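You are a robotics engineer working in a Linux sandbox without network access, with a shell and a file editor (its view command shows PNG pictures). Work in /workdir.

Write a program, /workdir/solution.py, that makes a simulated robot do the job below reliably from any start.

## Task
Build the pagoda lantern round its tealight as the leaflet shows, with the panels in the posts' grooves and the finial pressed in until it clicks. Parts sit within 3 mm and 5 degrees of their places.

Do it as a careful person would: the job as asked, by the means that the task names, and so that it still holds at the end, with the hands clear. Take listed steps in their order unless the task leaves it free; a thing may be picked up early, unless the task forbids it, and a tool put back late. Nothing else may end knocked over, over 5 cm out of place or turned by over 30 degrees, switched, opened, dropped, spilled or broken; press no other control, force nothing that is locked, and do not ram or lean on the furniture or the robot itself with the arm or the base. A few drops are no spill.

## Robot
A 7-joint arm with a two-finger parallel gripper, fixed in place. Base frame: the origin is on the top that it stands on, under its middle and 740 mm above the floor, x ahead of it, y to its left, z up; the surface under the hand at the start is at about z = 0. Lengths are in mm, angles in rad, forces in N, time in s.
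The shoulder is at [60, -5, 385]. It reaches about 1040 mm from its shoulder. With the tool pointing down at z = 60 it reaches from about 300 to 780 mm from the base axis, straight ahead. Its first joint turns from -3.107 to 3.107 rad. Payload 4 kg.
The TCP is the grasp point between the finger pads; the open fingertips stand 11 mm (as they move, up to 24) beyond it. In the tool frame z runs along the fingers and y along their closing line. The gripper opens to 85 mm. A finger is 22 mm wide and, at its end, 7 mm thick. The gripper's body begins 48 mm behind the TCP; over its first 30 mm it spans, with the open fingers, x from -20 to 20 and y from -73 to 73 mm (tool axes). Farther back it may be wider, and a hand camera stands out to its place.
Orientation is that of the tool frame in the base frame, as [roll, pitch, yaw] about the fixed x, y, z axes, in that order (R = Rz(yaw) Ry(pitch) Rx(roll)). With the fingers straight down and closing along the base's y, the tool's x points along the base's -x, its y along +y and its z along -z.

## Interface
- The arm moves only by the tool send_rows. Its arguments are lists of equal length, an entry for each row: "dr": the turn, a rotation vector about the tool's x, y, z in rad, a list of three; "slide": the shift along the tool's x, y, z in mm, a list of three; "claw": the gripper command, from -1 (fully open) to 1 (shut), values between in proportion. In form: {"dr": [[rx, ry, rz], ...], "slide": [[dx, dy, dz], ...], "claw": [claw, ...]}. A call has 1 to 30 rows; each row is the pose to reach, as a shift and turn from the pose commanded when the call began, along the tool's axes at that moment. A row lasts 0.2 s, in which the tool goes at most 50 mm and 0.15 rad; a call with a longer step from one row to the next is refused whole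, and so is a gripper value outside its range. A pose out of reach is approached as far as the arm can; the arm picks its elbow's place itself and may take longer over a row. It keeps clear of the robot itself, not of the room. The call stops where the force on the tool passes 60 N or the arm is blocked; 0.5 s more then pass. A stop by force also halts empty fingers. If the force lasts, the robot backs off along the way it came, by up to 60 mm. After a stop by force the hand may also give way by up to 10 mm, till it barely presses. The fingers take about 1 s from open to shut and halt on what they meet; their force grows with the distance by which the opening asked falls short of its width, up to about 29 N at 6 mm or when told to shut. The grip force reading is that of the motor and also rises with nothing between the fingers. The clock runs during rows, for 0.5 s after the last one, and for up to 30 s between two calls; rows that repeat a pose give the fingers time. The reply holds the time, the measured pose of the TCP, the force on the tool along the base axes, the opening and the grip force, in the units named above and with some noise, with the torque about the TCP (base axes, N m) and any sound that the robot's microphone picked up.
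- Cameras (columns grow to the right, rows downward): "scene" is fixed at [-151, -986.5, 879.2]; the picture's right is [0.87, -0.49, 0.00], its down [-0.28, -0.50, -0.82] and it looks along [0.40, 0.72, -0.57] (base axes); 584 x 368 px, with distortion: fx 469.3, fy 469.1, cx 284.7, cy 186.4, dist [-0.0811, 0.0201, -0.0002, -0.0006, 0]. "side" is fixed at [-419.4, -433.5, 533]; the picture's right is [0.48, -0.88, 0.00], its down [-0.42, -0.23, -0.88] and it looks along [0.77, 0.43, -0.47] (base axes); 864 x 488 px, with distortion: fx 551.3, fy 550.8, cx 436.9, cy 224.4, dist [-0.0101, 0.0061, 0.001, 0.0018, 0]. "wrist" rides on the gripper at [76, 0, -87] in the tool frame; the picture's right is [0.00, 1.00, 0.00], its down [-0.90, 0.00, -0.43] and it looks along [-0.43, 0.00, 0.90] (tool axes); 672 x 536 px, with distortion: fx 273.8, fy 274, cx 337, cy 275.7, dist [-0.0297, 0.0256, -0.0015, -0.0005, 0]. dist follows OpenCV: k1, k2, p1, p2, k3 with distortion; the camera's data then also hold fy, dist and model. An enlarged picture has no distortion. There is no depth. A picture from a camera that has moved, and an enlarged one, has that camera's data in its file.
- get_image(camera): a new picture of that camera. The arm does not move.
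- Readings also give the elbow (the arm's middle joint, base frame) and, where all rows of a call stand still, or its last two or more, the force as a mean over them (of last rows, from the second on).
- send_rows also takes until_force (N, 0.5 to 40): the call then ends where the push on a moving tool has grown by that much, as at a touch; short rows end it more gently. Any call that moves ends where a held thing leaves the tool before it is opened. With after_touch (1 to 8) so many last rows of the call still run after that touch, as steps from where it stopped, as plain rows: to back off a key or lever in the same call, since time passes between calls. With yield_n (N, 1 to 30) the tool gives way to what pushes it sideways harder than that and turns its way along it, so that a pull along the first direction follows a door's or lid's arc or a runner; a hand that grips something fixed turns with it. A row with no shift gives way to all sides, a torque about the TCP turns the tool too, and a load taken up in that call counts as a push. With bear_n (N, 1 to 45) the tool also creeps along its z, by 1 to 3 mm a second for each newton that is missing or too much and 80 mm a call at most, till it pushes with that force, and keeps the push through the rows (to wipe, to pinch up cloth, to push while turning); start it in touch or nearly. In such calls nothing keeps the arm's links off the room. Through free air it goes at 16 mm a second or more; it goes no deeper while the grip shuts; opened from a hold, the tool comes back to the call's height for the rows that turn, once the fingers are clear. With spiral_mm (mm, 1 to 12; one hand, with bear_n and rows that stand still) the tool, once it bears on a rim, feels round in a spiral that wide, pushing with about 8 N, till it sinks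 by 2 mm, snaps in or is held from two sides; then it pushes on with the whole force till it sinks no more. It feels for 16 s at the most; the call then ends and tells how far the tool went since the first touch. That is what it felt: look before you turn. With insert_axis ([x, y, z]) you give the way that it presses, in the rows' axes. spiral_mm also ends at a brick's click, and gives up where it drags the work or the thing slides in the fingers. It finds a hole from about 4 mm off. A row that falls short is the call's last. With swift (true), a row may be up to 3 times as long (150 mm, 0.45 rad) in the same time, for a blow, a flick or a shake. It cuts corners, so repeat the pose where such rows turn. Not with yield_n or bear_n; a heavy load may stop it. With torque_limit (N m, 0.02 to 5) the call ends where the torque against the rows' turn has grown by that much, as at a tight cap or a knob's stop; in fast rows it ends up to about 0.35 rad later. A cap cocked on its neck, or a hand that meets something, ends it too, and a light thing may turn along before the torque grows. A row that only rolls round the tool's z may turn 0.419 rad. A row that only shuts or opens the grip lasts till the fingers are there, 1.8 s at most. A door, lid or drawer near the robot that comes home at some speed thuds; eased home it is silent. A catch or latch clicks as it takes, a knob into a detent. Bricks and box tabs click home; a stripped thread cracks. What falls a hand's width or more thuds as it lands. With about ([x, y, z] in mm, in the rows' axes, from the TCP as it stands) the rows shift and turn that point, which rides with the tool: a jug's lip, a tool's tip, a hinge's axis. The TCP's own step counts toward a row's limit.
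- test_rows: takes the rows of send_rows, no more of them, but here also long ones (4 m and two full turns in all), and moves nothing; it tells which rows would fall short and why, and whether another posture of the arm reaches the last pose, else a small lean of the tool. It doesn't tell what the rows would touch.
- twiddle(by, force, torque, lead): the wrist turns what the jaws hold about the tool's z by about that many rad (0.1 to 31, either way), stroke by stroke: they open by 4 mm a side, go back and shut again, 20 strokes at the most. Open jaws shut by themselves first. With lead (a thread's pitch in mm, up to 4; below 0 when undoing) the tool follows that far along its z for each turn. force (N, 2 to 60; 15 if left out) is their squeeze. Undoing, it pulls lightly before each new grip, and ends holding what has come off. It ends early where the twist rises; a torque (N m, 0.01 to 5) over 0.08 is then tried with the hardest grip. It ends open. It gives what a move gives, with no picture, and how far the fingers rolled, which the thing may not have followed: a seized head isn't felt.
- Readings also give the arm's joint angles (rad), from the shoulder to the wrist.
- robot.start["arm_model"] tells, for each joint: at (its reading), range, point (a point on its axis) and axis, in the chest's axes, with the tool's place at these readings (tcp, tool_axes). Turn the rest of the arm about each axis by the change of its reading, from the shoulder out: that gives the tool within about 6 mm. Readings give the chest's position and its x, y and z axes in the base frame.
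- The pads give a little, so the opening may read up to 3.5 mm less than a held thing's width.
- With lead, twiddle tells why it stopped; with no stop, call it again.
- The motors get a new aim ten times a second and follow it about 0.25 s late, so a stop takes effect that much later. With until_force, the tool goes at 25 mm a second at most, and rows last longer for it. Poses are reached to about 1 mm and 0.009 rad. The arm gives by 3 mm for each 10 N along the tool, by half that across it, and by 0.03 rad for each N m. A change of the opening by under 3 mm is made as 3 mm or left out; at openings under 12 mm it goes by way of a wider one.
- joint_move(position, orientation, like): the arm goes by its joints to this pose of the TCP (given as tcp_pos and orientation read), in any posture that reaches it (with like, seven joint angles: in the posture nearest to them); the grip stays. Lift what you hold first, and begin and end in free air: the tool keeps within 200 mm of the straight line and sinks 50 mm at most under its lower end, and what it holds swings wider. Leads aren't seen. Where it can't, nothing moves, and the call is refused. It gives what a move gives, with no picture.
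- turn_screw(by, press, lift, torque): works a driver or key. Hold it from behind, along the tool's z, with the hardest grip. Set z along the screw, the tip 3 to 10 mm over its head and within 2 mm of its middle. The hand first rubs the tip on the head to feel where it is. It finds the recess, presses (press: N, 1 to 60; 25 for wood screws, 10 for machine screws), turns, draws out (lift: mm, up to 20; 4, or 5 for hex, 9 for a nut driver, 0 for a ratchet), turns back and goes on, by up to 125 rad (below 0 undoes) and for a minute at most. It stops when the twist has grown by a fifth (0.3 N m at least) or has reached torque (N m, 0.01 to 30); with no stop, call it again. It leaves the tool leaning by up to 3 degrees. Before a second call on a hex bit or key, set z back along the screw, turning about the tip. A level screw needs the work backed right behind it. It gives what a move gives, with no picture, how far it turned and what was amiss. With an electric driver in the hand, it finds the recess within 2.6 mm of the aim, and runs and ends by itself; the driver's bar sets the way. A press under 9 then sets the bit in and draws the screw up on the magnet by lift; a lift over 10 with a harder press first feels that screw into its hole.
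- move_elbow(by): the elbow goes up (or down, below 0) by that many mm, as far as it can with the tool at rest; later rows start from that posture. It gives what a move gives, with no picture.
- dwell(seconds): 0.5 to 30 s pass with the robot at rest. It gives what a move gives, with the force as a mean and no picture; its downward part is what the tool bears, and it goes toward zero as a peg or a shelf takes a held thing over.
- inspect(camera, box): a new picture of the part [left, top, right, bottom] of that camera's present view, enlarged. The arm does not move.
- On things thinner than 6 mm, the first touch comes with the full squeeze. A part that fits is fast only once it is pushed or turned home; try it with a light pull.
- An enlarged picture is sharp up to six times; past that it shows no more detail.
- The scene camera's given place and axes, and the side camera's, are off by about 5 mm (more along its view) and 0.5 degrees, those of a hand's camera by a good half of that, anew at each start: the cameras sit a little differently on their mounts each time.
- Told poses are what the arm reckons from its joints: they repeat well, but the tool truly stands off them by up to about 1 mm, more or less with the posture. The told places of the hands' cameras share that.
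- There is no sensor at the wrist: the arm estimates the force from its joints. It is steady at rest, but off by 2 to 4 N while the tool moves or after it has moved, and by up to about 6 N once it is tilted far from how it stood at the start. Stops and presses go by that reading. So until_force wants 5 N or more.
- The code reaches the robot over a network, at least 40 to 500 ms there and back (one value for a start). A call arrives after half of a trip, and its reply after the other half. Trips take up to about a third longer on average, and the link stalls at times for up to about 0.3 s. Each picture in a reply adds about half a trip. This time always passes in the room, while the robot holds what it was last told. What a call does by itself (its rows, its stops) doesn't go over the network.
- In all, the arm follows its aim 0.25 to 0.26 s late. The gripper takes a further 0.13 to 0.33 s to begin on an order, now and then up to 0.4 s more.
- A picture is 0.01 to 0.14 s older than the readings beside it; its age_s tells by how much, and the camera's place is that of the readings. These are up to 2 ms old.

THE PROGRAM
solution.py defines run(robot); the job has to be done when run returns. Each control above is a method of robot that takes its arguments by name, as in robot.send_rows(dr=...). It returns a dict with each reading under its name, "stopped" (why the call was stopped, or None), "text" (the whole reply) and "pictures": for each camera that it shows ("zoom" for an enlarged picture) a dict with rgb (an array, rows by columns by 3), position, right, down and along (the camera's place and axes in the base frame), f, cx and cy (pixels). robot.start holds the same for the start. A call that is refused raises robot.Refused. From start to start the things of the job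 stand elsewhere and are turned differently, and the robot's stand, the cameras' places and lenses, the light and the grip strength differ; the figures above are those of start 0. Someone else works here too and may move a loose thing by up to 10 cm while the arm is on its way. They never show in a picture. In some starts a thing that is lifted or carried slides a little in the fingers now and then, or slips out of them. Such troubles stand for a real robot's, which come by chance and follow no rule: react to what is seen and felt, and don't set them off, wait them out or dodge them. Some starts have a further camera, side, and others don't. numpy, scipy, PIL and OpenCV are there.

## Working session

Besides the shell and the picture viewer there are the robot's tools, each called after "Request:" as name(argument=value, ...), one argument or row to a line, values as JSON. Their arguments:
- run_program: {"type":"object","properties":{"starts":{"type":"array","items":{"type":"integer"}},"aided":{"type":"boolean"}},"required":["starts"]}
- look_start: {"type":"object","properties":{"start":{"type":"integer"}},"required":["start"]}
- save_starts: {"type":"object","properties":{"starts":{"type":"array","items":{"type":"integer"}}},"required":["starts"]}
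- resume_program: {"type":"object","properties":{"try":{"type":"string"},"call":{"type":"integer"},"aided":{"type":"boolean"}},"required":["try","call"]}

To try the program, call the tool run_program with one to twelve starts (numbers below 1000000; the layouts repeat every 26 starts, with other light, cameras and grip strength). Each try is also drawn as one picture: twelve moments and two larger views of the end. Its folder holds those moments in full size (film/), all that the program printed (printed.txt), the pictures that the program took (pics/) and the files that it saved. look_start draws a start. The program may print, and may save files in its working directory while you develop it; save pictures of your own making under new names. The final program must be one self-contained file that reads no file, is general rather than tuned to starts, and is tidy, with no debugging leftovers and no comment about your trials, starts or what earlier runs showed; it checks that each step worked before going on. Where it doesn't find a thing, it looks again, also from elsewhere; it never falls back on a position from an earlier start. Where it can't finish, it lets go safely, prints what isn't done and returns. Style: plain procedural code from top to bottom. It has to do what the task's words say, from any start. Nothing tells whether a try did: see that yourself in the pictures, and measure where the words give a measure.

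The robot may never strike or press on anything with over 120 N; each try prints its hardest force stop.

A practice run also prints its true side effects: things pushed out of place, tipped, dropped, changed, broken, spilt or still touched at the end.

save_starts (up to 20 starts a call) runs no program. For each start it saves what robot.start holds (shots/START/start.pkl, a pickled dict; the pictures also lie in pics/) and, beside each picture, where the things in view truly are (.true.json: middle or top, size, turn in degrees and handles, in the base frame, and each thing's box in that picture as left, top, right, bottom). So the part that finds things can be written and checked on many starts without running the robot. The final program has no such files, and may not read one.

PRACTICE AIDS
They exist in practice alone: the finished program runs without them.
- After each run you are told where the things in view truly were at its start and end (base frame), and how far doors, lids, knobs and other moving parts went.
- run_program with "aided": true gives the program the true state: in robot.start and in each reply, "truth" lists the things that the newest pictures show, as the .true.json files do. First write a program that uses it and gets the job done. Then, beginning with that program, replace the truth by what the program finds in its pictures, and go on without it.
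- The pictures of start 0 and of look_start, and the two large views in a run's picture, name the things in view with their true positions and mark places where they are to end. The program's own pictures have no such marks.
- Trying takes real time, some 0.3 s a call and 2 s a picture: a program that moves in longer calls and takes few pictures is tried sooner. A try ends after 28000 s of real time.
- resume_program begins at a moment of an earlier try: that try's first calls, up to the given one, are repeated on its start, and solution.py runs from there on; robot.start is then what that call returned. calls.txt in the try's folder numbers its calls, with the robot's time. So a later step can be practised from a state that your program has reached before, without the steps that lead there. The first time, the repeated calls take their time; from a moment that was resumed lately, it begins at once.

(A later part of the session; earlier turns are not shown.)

```bash
cd /workdir; cat dev/src/40_room.py dev/src/50_arm.py dev/src/55_spot.py
```

```text
# ---------------------------------------------------------------- the room

CELL, MAP_CORNER, MAP_CELLS = 10.0, np.array([-400.0, -900.0, 0.0]), (140, 180, 29)


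def grid_points(step, z=0.0):
    """A grid over the mapped part of the room, indexed by x, then y."""
    xs, ys = (MAP_CORNER[i] + np.arange(0, MAP_CELLS[i] * CELL, step) for i in (0, 1))
    return np.stack(np.meshgrid(xs, ys, [z], indexing='ij'), axis=-1)[:, :, 0]


def wood_colour(pic):
    """The colour of the table in front of the robot, as this camera shows it."""
    ground = grid_points(CELL).reshape(-1, 3)
    ground = ground[(ground[:, 0] > 180) & (norm(ground) < 520)]
    ground = ground[in_sight(pic, ground)]
    r, g, b = np.log(lookup(cv2.GaussianBlur(pic['rgb'], (0, 0), 1.5), project(pic, ground)) + 6).T
    warm = r - b > np.percentile(r - b, 80) - 0.25
    return float(np.median((r - g)[warm])), float(np.median((g - b)[warm]))


def bare(pic):
    """Pixels that show wood: the table, a rack or the floor."""
    if 'bare' not in pic:
        glare = step_up(cv2.blur(np.float32(pic['rgb'][..., 0]), (5, 5)), 90, 150)
        wood = (cv2.GaussianBlur(tones(pic)[0], (0, 0), 1.0) > -0.12 - 0.14 * glare).astype(np.uint8)
        wood = cv2.morphologyEx(wood, cv2.MORPH_OPEN, np.ones((3, 3), np.uint8))
        count, labels, stats, _ = cv2.connectedComponentsWithStats(wood, connectivity=4)
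        pic['bare'] = ((stats[:, cv2.CC_STAT_AREA] > 3500) & (np.arange(count) > 0))[labels]
    return pic['bare']


def map_walls(pics):
    """The distance of each map cell from the edge of the region in which wood was seen."""
    ground = grid_points(CELL)
    for pic in pics:
        uv = project(pic, ground)
        S['table'] |= within(pic, uv, 2) & lookup(bare(pic), uv)
    seen = ndimage.binary_opening(S['table'], np.ones((4, 4))) | (norm(ground) < 120)
    room = np.zeros(seen.shape, np.uint8)
    cv2.fillConvexPoly(room, cv2.convexHull(cv2.findNonZero(seen.astype(np.uint8))), 1)
    S['walls'] = ndimage.distance_transform_edt(room) * CELL - CELL


def hull(name):
    return np.array(MODELS[name].get('hull', MODELS[name]['solids']))


def carve(pics):
    """Free the map's cells through which a picture shows wood or a known part, and all over bare table."""
    for pic in pics:
        cells = np.argwhere(S['filled'])
        points = MAP_CORNER + cells * CELL
        origin, shown = eye(pic)[:3, 3], unmasked(pic)
        reach = np.where(bare(pic), 1e6, 0).astype(np.float32) * shown
        for thing in S['things'] if pic['hand'] is not None else ():
            ray = origin - thing['pose'][:3, 3]
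            for box in apply(thing['pose'], corners(hull(thing['name']) + (0, 0, 0, 5, 5, 3))) if ray[2] > 0.75 * norm(ray) else ():
                reach = np.maximum(reach, fill_box(np.zeros_like(reach), pic, box, norm(box - origin).max() + 15) * shown)
        uv = project(pic, points)
        free = within(pic, uv, 2) & (norm(points - origin) < lookup(cv2.erode(reach, np.ones((3, 3))), uv))
        S['filled'][tuple(cells[free].T)] = False
    S['filled'] &= S['filled'][..., :1].copy()
    solid = ndimage.binary_opening(S['filled'], np.ones((2, 2, 2)))
    solid = np.pad(np.logical_or.accumulate(solid[..., ::-1], axis=2)[..., ::-1], ((0, 0), (0, 0), (0, 10)))
    S['distance'] = (ndimage.distance_transform_edt(~solid) * CELL).astype(np.float32)


def box_distance(points, T, boxes):
    beyond = np.abs(apply(inv(T), points)[..., None, :] - boxes[:, :3]) - boxes[:, 3:]
    return (norm(np.maximum(beyond, 0)) + np.minimum(beyond.max(axis=-1), 0)).min(axis=-1)


def room_at(points, radii, skip=()):
    """How much room balls at these points have, less a margin for how well each obstacle is known."""
    cells = np.moveaxis((points - MAP_CORNER) / CELL, -1, 0)
    room = np.minimum(ndimage.map_coordinates(S['distance'], cells, order=1, mode='nearest') - 14,
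                      ndimage.map_coordinates(S['walls'], cells[:2], order=1, mode='nearest') - 10)
    room = np.minimum(room, points[..., 2] + 4)
    near = norm(points[..., :2] - (20, 50)) < 290 + radii
    room[near] = np.minimum(room[near], box_distance(points[near], np.eye(4), np.array(STAND)) - 5)
    solids = [(thing['pose'], hull(thing['name'])) for thing in S['things'] if not any(thing is s for s in skip)]
    for T, boxes in solids + S['racks']:
        near = norm(points - T[:3, 3]) < 160 + radii
        room[near] = np.minimum(room[near], box_distance(points[near], T, boxes))
    return np.minimum(room - radii, 40)


# ---------------------------------------------------------------- the arm

SHOULDER, UPPER_ARM, FOREARM, HAND = np.array([60.0, 0.0, 385.0]), 421.0, 314.0, 309.5
FLIP, FINGER_BALLS = np.diag([1.0, -1.0, -1.0]), 32
FIRST_STEPS = np.pad([(0, 0, 0), (0, 0, 70), (0, 50, 0), (0, 0, 130), (0, -50, 0), (12, 20, 0), (-12, 20, 0)], ((0, 0), (0, 3)))


def posture(hands):
    """Joint angles in rad with the elbow up, the wrist's distance from the shoulder, and the elbow."""
    wrist = hands[:, :3, 3] - HAND * hands[:, :3, 2] - SHOULDER
    span = norm(wrist)
    d = np.clip(span, 150, UPPER_ARM + FOREARM - 1)
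    q = np.zeros((len(hands), 7))
    q[:, 0] = np.arctan2(wrist[:, 1], wrist[:, 0])
    q[:, 3] = np.arccos((d * d - UPPER_ARM ** 2 - FOREARM ** 2) / (2 * UPPER_ARM * FOREARM))
    q[:, 1] = np.arccos(wrist[:, 2] / span) - np.arcsin(FOREARM * np.sin(q[:, 3]) / d)
    M = Rotation.from_euler('yz', np.c_[q[:, 1] + q[:, 3], q[:, 0]]).inv().as_matrix() @ hands[:, :3, :3]
    q[:, 4] = -np.arctan2(M[:, 1, 2], M[:, 0, 2])
    q[:, 5] = np.arccos(np.clip(M[:, 2, 2], -1, 1))
    q[:, 6] = -np.arctan2(-M[:, 2, 1], M[:, 2, 0])
    return q, span, SHOULDER + Rotation.from_euler('yz', q[:, [1, 0]]).apply(UPPER_ARM * Z)


def slack(hands):
    """How far these poses are from the arm's limits, in mm or about that; below 0 is out of reach."""
    q, span, elbow = posture(hands)
    bent = np.min([2.0 - q[:, 5], q[:, 5] - 0.2, 2.9 - np.abs(q[:, 6]), 2.3 - np.abs(q[:, 4])], axis=0)
    straight = np.minimum(0.7 - q[:, 5], 2.4 - np.abs(wrap(q[:, 4] + q[:, 6], 2 * np.pi)))
    angles = np.min([np.maximum(bent, np.minimum(straight, 0.1)), 2.1 - np.abs(q[:, 0]), 2 * (q[:, 1] - 0.08)], axis=0)
    upper_arm = SHOULDER + np.linspace(0.2, 1, 9)[:, None, None] * (elbow - SHOULDER)
    pole = norm(upper_arm[..., :2] - POLE[:2]).min(axis=0) - 122
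    return np.min([span - 255, 728 - span, 100 * angles, pole], axis=0)


def hand_balls(gap):
    """The hand as balls (x, y, z, radius) in the tool's frame; the fingers' ends come first."""
    tip, inner = fingertip(gap), gap / 2
    balls = [(x, s * (inner + 3.7), tip - z, 3.7) for s in (1, -1) for x in (-7.6, 0, 7.6) for z in (3.4, 13, 23, 33)]
    balls += [(x, s * (inner + 8), tip - z, 6) for s in (1, -1) for x in (-4, 4) for z in (14, 27)]
    for s in (1, -1):
        balls += [(x, s * (inner + y), tip - z, 11) for x in (-9, 9) for y, z in ((11, 46), (21, 50))]
        balls += [(0, s * min(inner + 28, 54), -52, 21), (0, s * 50, -78, 22), (62, s * 25, -150, 26)]
    balls += [(0, 0, -68, 21), (0, 0, -105, 43), (80, 0, -100, 23), (52, 0, -112, 20), (-42, 0, -110, 20)]
    return np.array(balls + [(0, 0, z, 48) for z in (-145, -190, -235, -275, -HAND)])


def part_balls(name, grip):
    """A held part as small balls along the edges of its hull, in the tool's frame."""
    points = []
    for box in hull(name):
        axes = [np.linspace(-half, half, 2 + int(half / 16)) for half in box[3:]]
        grid = np.stack(np.meshgrid(*axes), axis=-1).reshape(-1, 3)
        points.append(box[:3] + grid[(np.abs(grid) > box[3:] - 0.01).sum(axis=1) >= 2])
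    points = apply(grip, np.vstack(points))
    return np.c_[points, np.zeros(len(points))]


def clearance(hands, balls, skip=()):
    """The least room of the hand's balls and the forearm at each of these poses."""
    elbow = posture(hands)[2]
    wrist = hands[:, :3, 3] - HAND * hands[:, :3, 2]
    points = balls[:, :3] @ hands[:, :3, :3].transpose(0, 2, 1) + hands[:, None, :3, 3]
    along = (elbow - SHOULDER)[:, None] / UPPER_ARM
    nearest = SHOULDER + along * np.clip(((points - SHOULDER) * along).sum(axis=2), 0, UPPER_ARM)[..., None]
    own = (norm(points - nearest) - balls[:, 3] - 55).min(axis=1)
    forearm = wrist[:, None] + np.linspace(0.2, 1, 5)[:, None] * (elbow - wrist)[:, None]
    room = room_at(np.concatenate([points, forearm], axis=1), np.r_[balls[:, 3], np.full(5, 50.0)], skip)
    return np.minimum(room.min(axis=1), own)


def tool_axes(angles):
    """The tool's axes at these joint angles, which are told more finely than its orientation."""
    model, R = S['model'], Rotation.identity()
    for axis, now, then in zip(model['axis'], angles, model['at']):
        R = R * Rotation.from_rotvec(np.array(axis) * (now - then))
    return (R * Rotation.from_matrix(np.array(model['tool_axes']).T)).as_matrix()


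def steer():
    """Draw the reckoned aim of the arm toward the hand: a little within the joints' play, else wholly."""
    d = untwist(inv(S['aim']) @ S['hand'])
    gains = 0.25 + 0.75 * np.array([step_up(norm(d[:3]), 0.9, 1.6), step_up(norm(d[3:]), 0.007, 0.014)])
    S['aim'] = S['aim'] @ twist(d * np.repeat(gains, 3))


def note(reply, passed=None):
    """Take in the readings after a move through these poses. Gives the reason if it was stopped."""
    S['hand'] = pose(*reply['tcp_pos'])
    S['hand'][:3, :3] = tool_axes(reply['joint angles'])
    S['gap'], S['reply'] = reply['finger_gap'], reply
    S['clicked'] |= any(sound in str(reply.get('heard')) for sound in ('snap', 'click'))
    if passed is None:
        S['aim'] = S['hand']
    elif reply['stopped']:
        passed = np.concatenate([line(a, b, 0.5, 0.01) for a, b in zip([S['aim']] + passed, passed)])
        S['aim'] = passed[norm(passed[:, :3, 3] - S['hand'][:3, 3]).argmin()]
    else:
        S['aim'] = passed[-1]
    steer()
    return reply['stopped']


def follow(hands, **options):
    """Move through poses that lie a row apart and come to rest. Gives the reason if the move was stopped."""
    hands = list(hands) + [hands[-1]] * 3
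    while hands:
        hands[:1] = line(S['aim'], hands[0], 45, 0.14)
        rows = np.array([untwist(inv(S['aim']) @ T) for T in hands[:30]])
        count = int(np.argmax(np.r_[norm(rows[:, 3:]) > 2.6, True]))
        reply = S['robot'].send_rows(dr=rows[:count, 3:].tolist(), slide=rows[:count, :3].tolist(),
                                     claw=[S['claw']] * count, **options)
        if note(reply, hands[:count]):
            return reply['stopped']
        hands = hands[count:]
    return None


def line(start, end, step=30.0, turn=0.12):
    d = untwist(inv(start) @ end)
    count = int(max(1, np.ceil(norm(d[:3]) / step), np.ceil(norm(d[3:]) / turn)))
    return np.array([start @ twist(d * (k + 1) / count) for k in range(count)])


def go(end, step=30.0, **options):
    return follow(line(S['aim'], end, step), **options)


def set_gap(gap):
    """Ask for an opening and wait till the fingers are there or have met something."""
    S['claw'] = float(np.clip(1 - gap / 42.5, -1, 1))
    for _ in range(3):
        before = S['gap']
        follow([S['aim']])
        if abs(S['gap'] - gap) < 1.2 or abs(S['gap'] - before) < 0.3:
            break


def polar(T):
    """A pose as bearing and distance from the shoulder, height, two tilts and a spin."""
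    bearing = heading(T[:3, 3] - SHOULDER)
    R = pose(yaw=-bearing)[:3, :3] @ T[:3, :3] @ FLIP
    swing = np.degrees(turn_between(Z, R[:, 2]))
    spin = heading(Rotation.from_rotvec(-swing, degrees=True).apply(R[:, 0]))
    return np.array([bearing, norm(T[:2, 3] - SHOULDER[:2]), T[2, 3], swing[0], swing[1], spin])


def from_polar(c):
    zero = np.zeros(len(c))
    turn = Rotation.from_rotvec(c[:, :1] * Z, degrees=True)
    hands = np.tile(np.eye(4), (len(c), 1, 1))
    hands[:, :3, :3] = (turn * Rotation.from_rotvec(np.c_[c[:, 3:5], zero], degrees=True)
                        * Rotation.from_rotvec(c[:, 5:] * Z, degrees=True)).as_matrix() @ FLIP
    hands[:, :3, 3] = turn.apply(np.c_[c[:, 1], zero, c[:, 2]]) + SHOULDER * (1, 1, 0)
    return hands


def lifted(c, height, pull, keep):
    """That pose raised to the height, drawn in, with less tilt, and brought within reach."""
    c = np.r_[c[0], c[1] - pull, max(c[2], height), keep * c[3:5], c[5]]
    rise = c[2] + HAND * np.cos(np.radians(norm(c[3:5]))) - SHOULDER[2]
    behind = HAND * np.sin(np.radians(c[4]))
    c[1] = np.clip(c[1] + behind, 290 + 75 * step_up(rise, 150, 330), np.sqrt(705 ** 2 - rise ** 2)) - behind
    return c


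def path_through(stops):
    rows = [stops[0][None]]
    for a, b in zip(stops, stops[1:]):
        d = b - a
        shift = norm(np.r_[np.radians(d[0]) * max(a[1], b[1]), d[1:3]])
        turn = abs(d[0] + d[5]) + np.radians(max(norm(a[3:5]), norm(b[3:5]))) * abs(d[0]) + norm(d[3:5])
        count = int(np.ceil(max(shift / 32, turn / 7, abs(d[0]) / 7, abs(d[5]) / 7)))
        rows.append(a + d * np.arange(1, count + 1)[:, None] / max(count, 1))
    return from_polar(np.vstack(rows))


def best_path(options, ends, balls, skip):
    """The first of these lists of stops that keeps ample room, else the best one, and its rating.
    Near the journey's ends a path may be as tight as they are."""
    tight, least = clearance(ends, balls, skip), min(0, slack(ends)[0]) - 1
    best, best_rating = None, -np.inf
    for stops in options:
        hands = path_through(stops)
        if slack(hands).min() < least:
            continue
        fine = np.concatenate([hands, hands[1:]])
        fine[len(hands):, :3, 3] = (hands[1:, :3, 3] + hands[:-1, :3, 3]) / 2
        room = clearance(fine, balls, skip)
        wanted = (tight + 0.15 * norm(fine[:, None, :3, 3] - ends[:, :3, 3])).min(axis=1)
        rating = (room - np.minimum(wanted, 22)).min()
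        if rating > best_rating and (room > np.minimum(wanted - 3, 2)).all():
            best, best_rating = stops, rating
        if best_rating > -3:
            break
    return best, best_rating


def route(start, end, balls, skip=()):
    """A path of rows between two poses that keeps clear of everything, or None."""
    a, b, ends = polar(start), polar(end), np.array([start, end])
    lowest = 150 + (balls[:, 2] + balls[:, 3]).max()
    direct = norm(start[:3, 3] - end[:3, 3]) < 130 or min(a[2], b[2]) > lowest
    best, best_rating = best_path([[a, b]] * bool(direct), ends, balls, skip)
    for height in np.arange(lowest, lowest + 190, 45):
        if best_rating > -3:
            break
        up, down = (best_path([[c, c + step, lifted(c + step, height, pull, keep)] for step in FIRST_STEPS for pull in (0, 100, 200)
                               for keep in (0, 1)[:1 + (norm(c[3:5]) > 8)]], ends, balls, skip)[0] for c in (a, b))
        if up and down:
            detours = [[]] + [[lifted(c, height, pull, 0) for c in (up[-1], down[-1])] for pull in (0, 100, 200, 300)]
            stops, rating = best_path([up + detour + down[::-1] for detour in detours], ends, balls, skip)
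            if rating > best_rating:
                best, best_rating = stops, rating
    return path_through(best)[1:] if best else None


def load_balls():
    """The balls of the hand as it is now, with what it holds, and the things that they leave out."""
    held = S['held']
    if held is None:
        return hand_balls(max(S['gap'], 42.5 * (1 - S['claw']))), ()
    return np.vstack([hand_balls(S['gap']), part_balls(held['name'], S['grip'])]), (held,)


def raise_elbow():
    """Bring the elbow back up over the hand, which stays where it is."""
    for _ in range(2):
        turn, _, swing = S['reply']['joint angles'][:3]
        if abs(swing) > 0.5 or (swing > 0.3 and turn > 1.3):
            try:
                note(S['robot'].move_elbow(by=250), [S['aim']])
            except S['robot'].Refused:
                break


def travel(end):
    """Go to a pose by a clear route. False if there is none or the arm did not get there.
    The elbow swings out as the hand spins, so it is raised before the descent, and often near the pole."""
    hands = route(S['hand'], end, *load_balls())
    if hands is None or not len(hands):
        return hands is not None
    q = posture(hands)[0]
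    spun = np.cumsum(np.abs(wrap(np.diff(q[:, 4] + q[:, 6]), 2 * np.pi)) * (q[1:, 0] > 0.9))
    descent = len(hands) - int(np.argmax(hands[::-1, 2, 3] > hands[:, 2, 3].max() - 1))
    cuts = {descent, *(np.flatnonzero(np.diff(spun // 0.8)) + 2)}
    for leg in np.split(hands, sorted(cut for cut in cuts if cut < len(hands) - 2)):
        if follow(leg):
            return False
        raise_elbow()
    return norm(S['hand'][:3, 3] - end[:3, 3]) < 10


def draw_in():
    """From where the hand stands at first, go up and inward, unwind the wrist and straighten the arm."""
    here, wrist = polar(S['hand']), np.degrees(S['reply']['joint angles'][6])
    here[5] = wrist + wrap(here[5] - wrist)
    there = np.r_[np.clip(here[0], -50, 50), 400, max(here[2], 380), 0, 0, np.clip(here[5], -110, 110)]
    follow(path_through([here, there])[1:])
    try:
        note(S['robot'].joint_move(position=S['reply']['tcp_pos'], like=posture(S['hand'][None])[0][0].tolist(),
                                   orientation=Rotation.from_matrix(S['hand'][:3, :3]).as_euler('xyz').tolist()))
    except S['robot'].Refused:
        raise_elbow()


# ---------------------------------------------------------------- finding parts in wide pictures
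# How a part may rest: its pose, how far a turn changes its looks, and a level slice through it
# as its colour, its height, the half sizes of its outline and those of a hole in it.

RESTS = {
    'plinth': [(pose(), 90, 'pale', 24, (68, 68), (15, 15))],
    'tealight': [(pose(), 0, 'pale', 15, (17, 17), (0, 0))],
    'post': [(pose(z=RACK_FLOOR), 0, 'navy', 105, (8, 8), (0, 0))],
    'panel': [(pose(z=RACK_FLOOR), 180, 'pale', 102, (39, 3), (0, 0))],
    'large roof': [(pose(), 90, 'blue', 14, (76, 76), (22, 22))],
    'upper storey': [(pose(), 90, 'pale', 48, (21, 21), (0, 0))],
    'small roof': [(pose(), 90, 'blue', 12, (50, 50), (10, 10))],
    'finial': [(pose(-20.6, 0, 16.3, pitch=105), 180, 'gold', 10, (17, 8), (0, 0))],
    'holder': [(pose(), 0, 'pit', 18, (3, 3), (0, 0))]}
SLICE = 2.5


def level_slice(pics, paint, z):
    """How much each place at that height shows the colour, as a mean over the pictures."""
    size = int(MAP_CELLS[1] * CELL / SLICE), int(MAP_CELLS[0] * CELL / SLICE)
    total, count = np.zeros(size[::-1], np.float32), np.zeros(size[::-1], np.float32)
    plane = np.array([[0, SLICE, MAP_CORNER[0]], [SLICE, 0, MAP_CORNER[1]], [0, 0, z], [0, 0, 1]])
    for pic in pics:
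        lens = np.array([[pic['f'], 0, pic['centre'][0]], [0, pic['f'], pic['centre'][1]], [0, 0, 1]])
        to_pixels = lens @ (inv(eye(pic)) @ plane)[:3]
        ahead = np.add.outer(to_pixels[2, 1] * np.arange(size[1]), to_pixels[2, 0] * np.arange(size[0])) + to_pixels[2, 2] > 0
        mask = unmasked(pic)
        both = cv2.warpPerspective(np.dstack([colour(pic, paint) * mask, mask]), to_pixels, size,
                                   flags=cv2.INTER_LINEAR | cv2.WARP_INVERSE_MAP)
        total += both[..., 0] * ahead
        count += both[..., 1] * ahead
    return np.where(count > 0.5, total / np.maximum(count, 0.5), 0.2).astype(np.float32)


def likeness(level, outer, hole, yaw):
    """By how much the colour within the outline passes that beside it and in its hole."""
    reach = int((norm(np.array(outer)) + 16) / SLICE)
    steps = np.arange(-reach, reach + 1) * SLICE
    local = np.stack(np.meshgrid(steps, steps, indexing='ij'), axis=-1) @ pose(yaw=yaw)[:2, :2]
    beyond = np.abs(local) - outer
    in_hole = (np.abs(local) < hole).all(axis=2)
    zones = [(beyond <= 0).all(axis=2) & ~in_hole] + [in_hole] * (hole[0] > 0)
    zones += [(beyond[..., 1 - i] <= 3) & (beyond[..., i] > 3) & (beyond[..., i] < 13) & (s * local[..., i] > 0)
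              for i in (0, 1) for s in (1, -1)]
    means = np.array([cv2.filter2D(level, -1, (zone / zone.sum()).astype(np.float32)) for zone in zones])
    return means[0] - 0.6 * means[1:].max(axis=0) - 0.4 * means[1:].mean(axis=0)


def guesses(pics, name, count, near=None, radius=0.0, floor=0.0):
    """The poses at which the pictures' colours look most like the part, as (score, pose)."""
    ground = grid_points(SLICE)
    distance = norm(ground - SHOULDER * (1, 1, 0))
    allowed = (distance < 880) & (ground[..., 0] - SHOULDER[0] > -0.5 * distance) & (np.kron(S['walls'], np.ones((4, 4))) > 0)
    allowed &= (np.abs(ground[..., :2] - STAND[0][:2]) > STAND[0][3:5]).any(axis=2)
    if near is not None:
        allowed &= norm(ground[..., :2] - near[:2]) < radius
    for other in S['things']:
        if other is not S['held']:
            close = allowed & (norm(ground - other['pose'][:3, 3] * (1, 1, 0)) < 130)
            allowed[close] = box_distance(ground[close], other['pose'], hull(other['name']) + (0, 0, 0, 0, 0, 300)) > 4
    found = []
    for rest, period, paint, z, outer, hole in RESTS[name]:
        level = level_slice(pics, paint, floor + z)
        yaws = np.arange(0, max(period, 1), 7.5)
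        scores = np.array([likeness(level, outer, hole, yaw) for yaw in yaws])
        best = np.where(allowed, scores.max(axis=0), 0)
        for _ in range(count):
            i, j = np.unravel_index(best.argmax(), best.shape)
            if best[i, j] > 0.12:
                found.append((float(best[i, j]), pose(*ground[i, j, :2], floor, yaws[scores[:, i, j].argmax()]) @ rest))
            best[norm(ground - ground[i, j]) < max(max(outer), 22)] = 0
    return sorted(found, key=lambda guess: -guess[0])[:count]
```

```bash
cd /workdir; cat dev/src/60_find.py dev/src/80_run.py
```

```text
# ---------------------------------------------------------------- looking

FINEST = 6.0  # pixels to a millimetre


def snap(points=None):
    """A picture from the hand, enlarged to these points if any are given."""
    if points is not None:
        height, width = S['lens']['rgb'].shape[:2]
        view = dict(S['lens'], hand=S['hand'])
        uv = np.clip(project(view, points), 0, (width, height))
        least = max(0.2, view['f'] / norm(points.mean(axis=0) - eye(view)[:3, 3]) / FINEST)
        half = np.array([width, height]) * np.clip(((np.ptp(uv, axis=0) + 16) / (width, height)).max(), least, 1) / 2
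        centre = np.clip((uv.min(axis=0) + uv.max(axis=0)) / 2, half, (width, height) - half)
        if half[0] < 0.45 * width:
            box = np.rint(np.r_[centre - half, centre + half]).astype(int).tolist()
            return picture(S['robot'].inspect(camera='wrist', box=box)['pictures']['zoom'], True)
    return picture(S['robot'].get_image(camera='wrist')['pictures']['wrist'], True)


def outline(name, T, margin=0.0):
    return apply(T, corners(hull(name) + (0, 0, 0, margin, margin, 0))).reshape(-1, 3)


def aimed(point, distance, yaw, lean):
    """The pose of the hand at which its camera looks at the point from that distance."""
    T = hand_pose((0, 0, 0), yaw, lean)
    camera = T @ S['mount']
    return shifted(T, point - camera[:3, 3] - distance * camera[:3, 2])


def clear_ones(hands, least):
    hands = np.array(hands)
    hands = hands[slack(hands) > 0]
    return hands[clearance(hands, *load_balls()) > least] if len(hands) else hands


def first_clear(hands, least=15.0):
    """Go to the first of these poses that is in reach and clear. False if there is none."""
    return any(travel(T) for T in clear_ones(hands, least)[:4])


def look_down_on(point, distance, spin=0.0):
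    """Bring the hand's camera over a point, or as nearly over it as the room allows."""
    bearing = heading(point - SHOULDER)
    views = [(abs(lean + 25) + 0.15 * more + 0.1 * abs(turn), aimed(point, distance + more, bearing + spin + turn, lean))
             for lean in (-25, -15, -35, -5, -45, 5, 15, -55, 25) for more in (0, 60, 120, 190) for turn in (0, 50, -50, 100, -100, 150, -150)]
    return first_clear([T for _, T in sorted(views, key=lambda view: view[0])], 18)


def slimmed(pic):
    """The picture without what was worked out from it."""
    return dict({key: pic[key] for key in ('f', 'centre', 'told', 'hand', 'gap')}, rgb=np.uint8(pic['rgb']))


def wide_picture():
    """A picture of all that the hand's camera sees, which also goes into the map."""
    pic = snap()
    S['wide'] = S['wide'][-15:] + [slimmed(pic)]
    map_walls([pic])
    carve([pic])
    return pic


def survey():
    """Wide pictures of the table from high above it, first facing the stand and then facing outward."""
    pics, here = [], polar(S['hand'])
    side, inward = np.copysign(1, here[0]), np.copysign(150, here[5])
    stations = [(50, 340, inward), (-50, 340, inward), (-75, 470, 0), (0, 470, 0), (75, 470, 0),
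                (50, 600, 0), (20, 600, 0), (-20, 600, 0), (-50, 600, 0)]
    for bearing, radius, spin in stations:
        tilts = apply(pose(yaw=spin), -22 * Y)[:2]
        for _ in range(2):
            hands = from_polar(np.array([(side * bearing * share, radius - pull, 380, *tilts, spin) for share in (1, 0.8, 0.6, 0.4)
                                         for pull in (0, -40, -80, 50, 100, 150) if 300 < radius - pull < 620]))
            hands = clear_ones(hands, 25)[:1]
            if not len(hands) or (pics and norm(hands[0, :3, 3] - S['hand'][:3, 3]) < 60) or not travel(hands[0]):
                break
            pics.append(wide_picture())
            log('survey', polar(S['hand']).round())
    return pics


def upright(T):
    """The level frame under that pose, turned like it."""
    axis = T[:3, 1] if abs(T[2, 1]) < 0.7 else np.cross(Z, T[:3, 0])
    return pose(*T[:3, 3], heading(axis) - 90)


def middle(thing):
    points = outline(thing['name'], thing['pose'])
    return (points.min(axis=0) + points.max(axis=0)) / 2


def in_rack(thing):
    return thing['name'] in ('post', 'panel') and not thing.get('built') and tilt(thing['pose']) < 20


def rack_round(thing):
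    return upright(thing['pose']), np.array([block(*((27, 27) if thing['name'] == 'post' else (56, 42)), -RACK_FLOOR, RACK_TOP - RACK_FLOOR)])


def in_the_way(thing, skip=()):
    """The other things, as they may hide this one."""
    if S['held'] is not None:
        S['held']['pose'] = S['hand'] @ S['grip']
    others = [(other['pose'], MODELS[other['name']]['solids']) for other in S['things']
              if not any(other is left for left in (thing, *skip)) and norm(other['pose'][:2, 3] - thing['pose'][:2, 3]) < 260]
    return others + ([rack_round(thing)] if in_rack(thing) and thing is not S['held'] else [])


def measure(thing, pic, shift, turn, turns=(0,), skip=()):
    """Fit a thing that rests on something level. Gives its pose and the share of its edges found."""
    name, frame = thing['name'], upright(thing['pose'])
    frame[:2, 3] = middle(thing)[:2]
    rock = 0.6 if in_rack(thing) else 0.15
    spread = (shift, shift, 0.5, rock, rock, turn if MODELS[name]['turns'] or tilt(thing['pose']) > 20 else 0.01)
    fits = [fit([pic], name, frame @ pose(yaw=a) @ inv(frame) @ thing['pose'], frame @ pose(yaw=a), spread, in_the_way(thing, skip))
            for a in turns]
    return max(fits, key=lambda found: found[1])[:2]


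def well_seen(thing):
    """Whether the hand's camera, where it is, has a steep and free view of the thing."""
    view, points = dict(S['lens'], hand=S['hand'], gap=S['gap']), outline(thing['name'], thing['pose'], 10)
    ray = eye(view)[:3, 3] - middle(thing)
    return norm(ray) < 480 and ray[2] > 0.85 * norm(ray) and in_sight(view, points).all()


def examine(name, T):
    """Check a guess in an enlarged picture. Gives the thing, or None if it is something else."""
    thing = dict(name=name, pose=T)
    if not well_seen(thing):
        if not look_down_on(middle(thing), 330):
            return None
        wide_picture()
    pic = snap(outline(name, T, 14))
    turns = {'post': (0, 30, 60), 'holder': (0, 22, 45, 67), 'finial': (0, 180)}.get(name, (0,))
    thing['pose'], share = measure(thing, pic, 4, 9, turns)
    thing['pose'], share = measure(thing, pic, 1.2, 2.5)
    log('examine', name, desc(T)[[0, 1, 5]], '->', desc(thing['pose']), share)
    return thing if share > 0.55 else None


def find(name, count, pics, near=None, radius=0.0):
    """Look for that many more parts of a kind, going by these wide pictures. Gives how many are still missing."""
    for score, T in guesses(pics, name, count + 4, near, radius):
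        thing = examine(name, T) if count else None
        if thing and all(norm(middle(thing) - middle(other)) > 14 for other in S['things']):
            S['things'].append(thing)
            S['racks'] += [rack_round(thing)] * in_rack(thing)
            count -= 1
    return count


def calibrate(plinth):
    """Find where the hand's camera truly sits, from pictures of the plinth taken from several sides."""
    top, views, taken = raised(plinth['pose'], PLINTH_TOP), [], []
    bearing = heading(top[:3, 3] - SHOULDER)
    for spin, lean in ((0, -25), (110, -25), (110, 10), (0, 15), (-110, 10), (-110, -25)):
        options = [(abs(more) + 0.3 * abs(turn) + 0.3 * distance, aimed(top[:3, 3], distance, bearing + spin + turn, lean + more))
                   for distance in (190, 230, 280, 340) for more in (0, 12, -12, 24, 36) for turn in (0, 30, -30, 60, -60)]
        hands = [T for _, T in sorted(options, key=lambda option: option[0])
                 if all(norm(untwist(inv(T) @ earlier)[3:]) > 0.35 for earlier in taken)]
        if first_clear(hands, 18):
            taken.append(S['hand'])
            pic = snap(outline('plinth', plinth['pose'], 10))
            T = fit([pic], 'plinth', plinth['pose'], top, (5, 5, 4, 0.5, 0.5, 1.5), in_the_way(plinth))[0]
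            T, share, information = fit([pic], 'plinth', T, T @ pose(z=PLINTH_TOP), (20, 20, 20, 5, 5, 5), in_the_way(plinth), False)
            log('calibration view', desc(T), share)
            if share < 0.4:
                return False
            noise = 0.2 * inv(information) + np.diag(np.r_[[0.2] * 3, np.radians([0.04] * 3)] ** 2)
            views.append((pic['hand'], inv(eye(pic)) @ T @ pose(z=PLINTH_TOP), np.linalg.cholesky(inv(noise)).T))
    if len(views) < 3:
        return False
    top = upright(top)
    top[2, 3] = PLINTH_TOP
    spread = np.r_[[3.0] * 3, np.radians([0.4] * 3), 50, 50, 0.6, np.radians([0.15, 0.15, 20])]

    def misfit(x):
        mount, there = S['told mount'] @ twist(x[:6]), top @ twist(x[6:])
        return np.concatenate([root @ untwist(inv(hand @ mount @ seen) @ there) for hand, seen, root in views] + [x / spread])

    x = optimize.least_squares(misfit, np.zeros(12), x_scale=spread, loss='soft_l1', f_scale=2).x
    S['mount'], plinth['pose'] = S['told mount'] @ twist(x[:6]), top @ twist(x[6:]) @ pose(z=-PLINTH_TOP)
    log('mount', x[:3], np.degrees(x[3:6]), 'plinth', desc(plinth['pose']), 'misfit', np.abs(misfit(x)).max())
    return True


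def loose(name):
    return [thing for thing in S['things'] if thing['name'] == name and not thing.get('built') and thing is not S['held']]


def built(name):
    return [thing for thing in S['things'] if thing['name'] == name and thing.get('built')]


def find_again(name, near):
    """Forget where the loose parts of a kind were and look for them anew, first round that point."""
    stale = loose(name)
    S['things'] = [thing for thing in S['things'] if not any(thing is other for other in stale)]
    missing = KIT[name] - len(built(name))
    set_gap(85)
    for spin in (0, 80, -80):
        if missing and near is not None and look_down_on(near, 380, spin):
            missing = find(name, missing, [wide_picture()], near, 330)
    if missing:
        find(name, missing, survey())
    return bool(loose(name))


# ---------------------------------------------------------------- the job
# A step: the part, what it goes on, its poses there, how deep it goes in, and how far back, outward
# and up from its way in it is held so that the hand's camera sees both clearly.

POSTS = [pose(yaw=90 * k) @ pose(SOCKET_AT, SOCKET_AT, SOCKET_FLOOR) for k in range(4)]
PANELS = [pose(yaw=90 * k) @ pose(0, SOCKET_AT, PLINTH_TOP) for k in range(4)]
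POST_TOP = SOCKET_FLOOR + POST_LENGTH
STEPS = ([('tealight', 'plinth', [pose(z=RECESS_FLOOR)], PLINTH_TOP - RECESS_FLOOR, (0, 0, 22))]
         + [('post', 'plinth', POSTS, PLINTH_TOP - SOCKET_FLOOR, (20, 0, 16))] * 4
         + [('panel', 'plinth', PANELS, POST_TOP - PLINTH_TOP, (15, 36, 30))] * 4
         + [('large roof', 'plinth', [pose(z=POST_TOP - 7)], 7, (70, 0, 25)),
            ('upper storey', 'large roof', [pose(z=45)], 9, (10, 0, 22)),
            ('small roof', 'upper storey', [pose(z=43)], 7, (55, 0, 20)),
            ('finial', 'small roof', [pose(z=35)], 10, (0, 0, 16))])


def begin(robot):
    S.clear()
    S.update(robot=robot, claw=-1.0, held=None, clicked=False, things=[], racks=[], wide=[], filled=np.ones(MAP_CELLS, bool),
             table=np.zeros(MAP_CELLS[:2], bool), model=robot.start['arm_model'])
    S['filled'][box_distance(grid_points(CELL, 80), np.eye(4), np.array(STAND)) < 50] = False
    note(dict(robot.start, **{'joint angles': S['model']['at']}))
    shots = robot.start['pictures']
    S['mount'] = S['told mount'] = inv(S['hand']) @ camera_pose(shots['wrist'])
    S['lens'] = picture(shots['wrist'], True)
    S['fixed'] = [picture(shots[name], False) for name in shots if name != 'wrist']
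    for pic in S['fixed']:
        pic['wood'] = wood_colour(pic)
    map_walls(S['fixed'])
    carve(S['fixed'])
    draw_in()
    S['wood'] = wood_colour(snap())


def find_kit():
    """Find the plinth, set the hand's camera right by it, and find the parts. False if there is no plinth."""
    pics = survey()
    find('plinth', 1, pics)
    for _ in range(4):
        plinth = loose('plinth')
        if plinth and calibrate(plinth[0]):
            plinth[0]['built'] = True
            break
        find_again('plinth', plinth[0]['pose'][:3, 3] if plinth else None)
    else:
        return False
    for name, count in KIT.items():
        if name != 'plinth':
            find(name, count, pics)
    carve(S['fixed'] + S['wide'])
    return True


def look_round(thing):
    """Map what stands near a thing, the wooden holder included."""
    if look_down_on(middle(thing), 300):
        pic = wide_picture()
        if not loose('holder'):
            find('holder', 1, [pic], middle(thing), 150)


def free_spots(thing):
    """Poses on bare table for a thing that rests as it does now, the nearest first."""
    rest, size = inv(upright(thing['pose']) @ pose(z=-thing['pose'][2, 3])) @ thing['pose'], norm(outline(thing['name'], np.eye(4))[:, :2]).max()
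    ground = grid_points(40).reshape(-1, 3)
    ground = ground[(np.abs(norm(ground - SHOULDER * (1, 1, 0)) - 440) < 140) & (ground[:, 0] > 100)]
    rings = [ground + (r * np.cos(a), r * np.sin(a), 18) for r in (0, size / 2 + 15, size + 30) for a in np.arange(8) * np.pi / 4]
    ground = ground[room_at(np.array(rings), np.zeros(len(ground)), (thing,)).min(axis=0) > 12]
    ground = ground[np.argsort(norm(ground - middle(thing)))]
    return [pose(*spot) @ rest for spot in ground]


def set_down(T):
    """Put the held part on the table at that pose. False if it is still held."""
    thing, out = S['held'], inv(S['grip'])
    if travel(raised(T, 30) @ out) and holding():
        see_held(snap(outline(thing['name'], S['hand'] @ S['grip'], 8)))
        out = inv(S['grip'])
        follow([raised(T, h) @ out for h in np.r_[25:5:-5, 5:-5:-1]], until_force=6)
        height = (S['hand'] @ S['grip'])[2, 3] - T[2, 3]
        log('set down', height)
        if holding() and height < 6:
            let_go()
        elif holding():
            go(raised(S['aim'], 25), 5)
    return not holding()


def shift(thing, goals, rise):
    """Move a thing that can't be brought to its goal as it lies to a spot from which it can."""
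    skews = (0, 22, -22, 45, -45) if thing['name'] == 'finial' else (0,)
    for spot in free_spots(thing)[:60:4] if len(picks_of(thing, skews)[0]) else ():
        turned = [pose(*spot[:2, 3], 0, yaw) @ pose(*-spot[:2, 3]) @ spot for yaw in range(0, 360, 30)]
        onward = [(plan(dict(name=thing['name'], pose=T), goals, rise), T) for T in turned]
        onward = [T for _, T in sorted(((way[0], T) for way, T in onward if way), key=lambda p: p[0])[:5]]
        way = plan(thing, onward, 30, skews) if onward else None
        if way:
            outcome = take(thing, way[1])
            if outcome == 'held':
                set_down(onward[way[2]])
            return outcome
    return None


def put_back(thing, T):
    """Set the held part down where it was taken, or on a free spot."""
    for spot in [T] + free_spots(dict(thing, pose=T))[:24:4]:
        if not holding() or set_down(spot):
            break


def build(name, base_name, places, depth, view):
    """Take one part of a kind and put it in one of the places that are still empty."""
    base = built(base_name)[0]
    places = [local for local in places if all(norm((base['pose'] @ local - other['pose'])[:3, 3]) > 15 for other in built(name))]
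    options = [local @ variant for local in places for variant in variants(name)]
    thing, looked, rise = None, False, depth + view[2]
    for _ in range(8):
        if not loose(name) and not find_again(name, None):
            return False
        if name in ('tealight', 'finial') and not looked:
            looked = True
            look_round(loose(name)[0])
        goals = [base['pose'] @ option @ pose(z=3 * (name == 'finial')) for option in options]
        parts = [part for part in loose(name) if part is thing] or loose(name)
        plans = [(plan(part, goals, rise), part) for part in parts]
        plans = [(way, part) for way, part in plans if way]
        if not plans and not looked:
            looked = True
            look_round(parts[0])
            look_round(base)
            continue
        if not plans:
            thing = parts[0]
            outcome = shift(thing, goals, rise)
            if outcome is None:
                return False
        else:
            (_, pick, number), thing = min(plans, key=lambda p: p[0][0])
            outcome = take(thing, pick)
        origin = thing['pose']
        if plans and outcome == 'held':
            outcome = put(base, options[number], depth, view)
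        if outcome == 'placed':
            thing['built'] = True
            return True
        if holding():
            put_back(thing, origin)
            if holding():
                return False
        if outcome == 'gone':
            find_again(name, middle(thing) * (1, 1, 0))
    return False


def withdraw():
    """Take the hand up and away from the lantern."""
    bearing = polar(S['hand'])[0]
    first_clear(from_polar(np.array([(bearing * share, 400, 440, 0, 0, 0) for share in (1, 0.5, 0)])))


def finish(steps):
    for step in steps:
        checkpoint(len([t for t in S['things'] if t.get('built')]))  # dev
        if not build(*step):
            return step[0] + ' not in place'
    checkpoint(len([t for t in S['things'] if t.get('built')]))  # dev
    return None if press_home(built('finial')[0]) else 'finial not heard to click'


def run(robot):
    robot = Counted(robot)  # dev
    begin(robot)
    undone = finish(STEPS) if find_kit() else 'plinth not found'
    withdraw()
    report()  # dev
    print('Not done: ' + undone if undone else 'The lantern is built and the finial clicked.')
```

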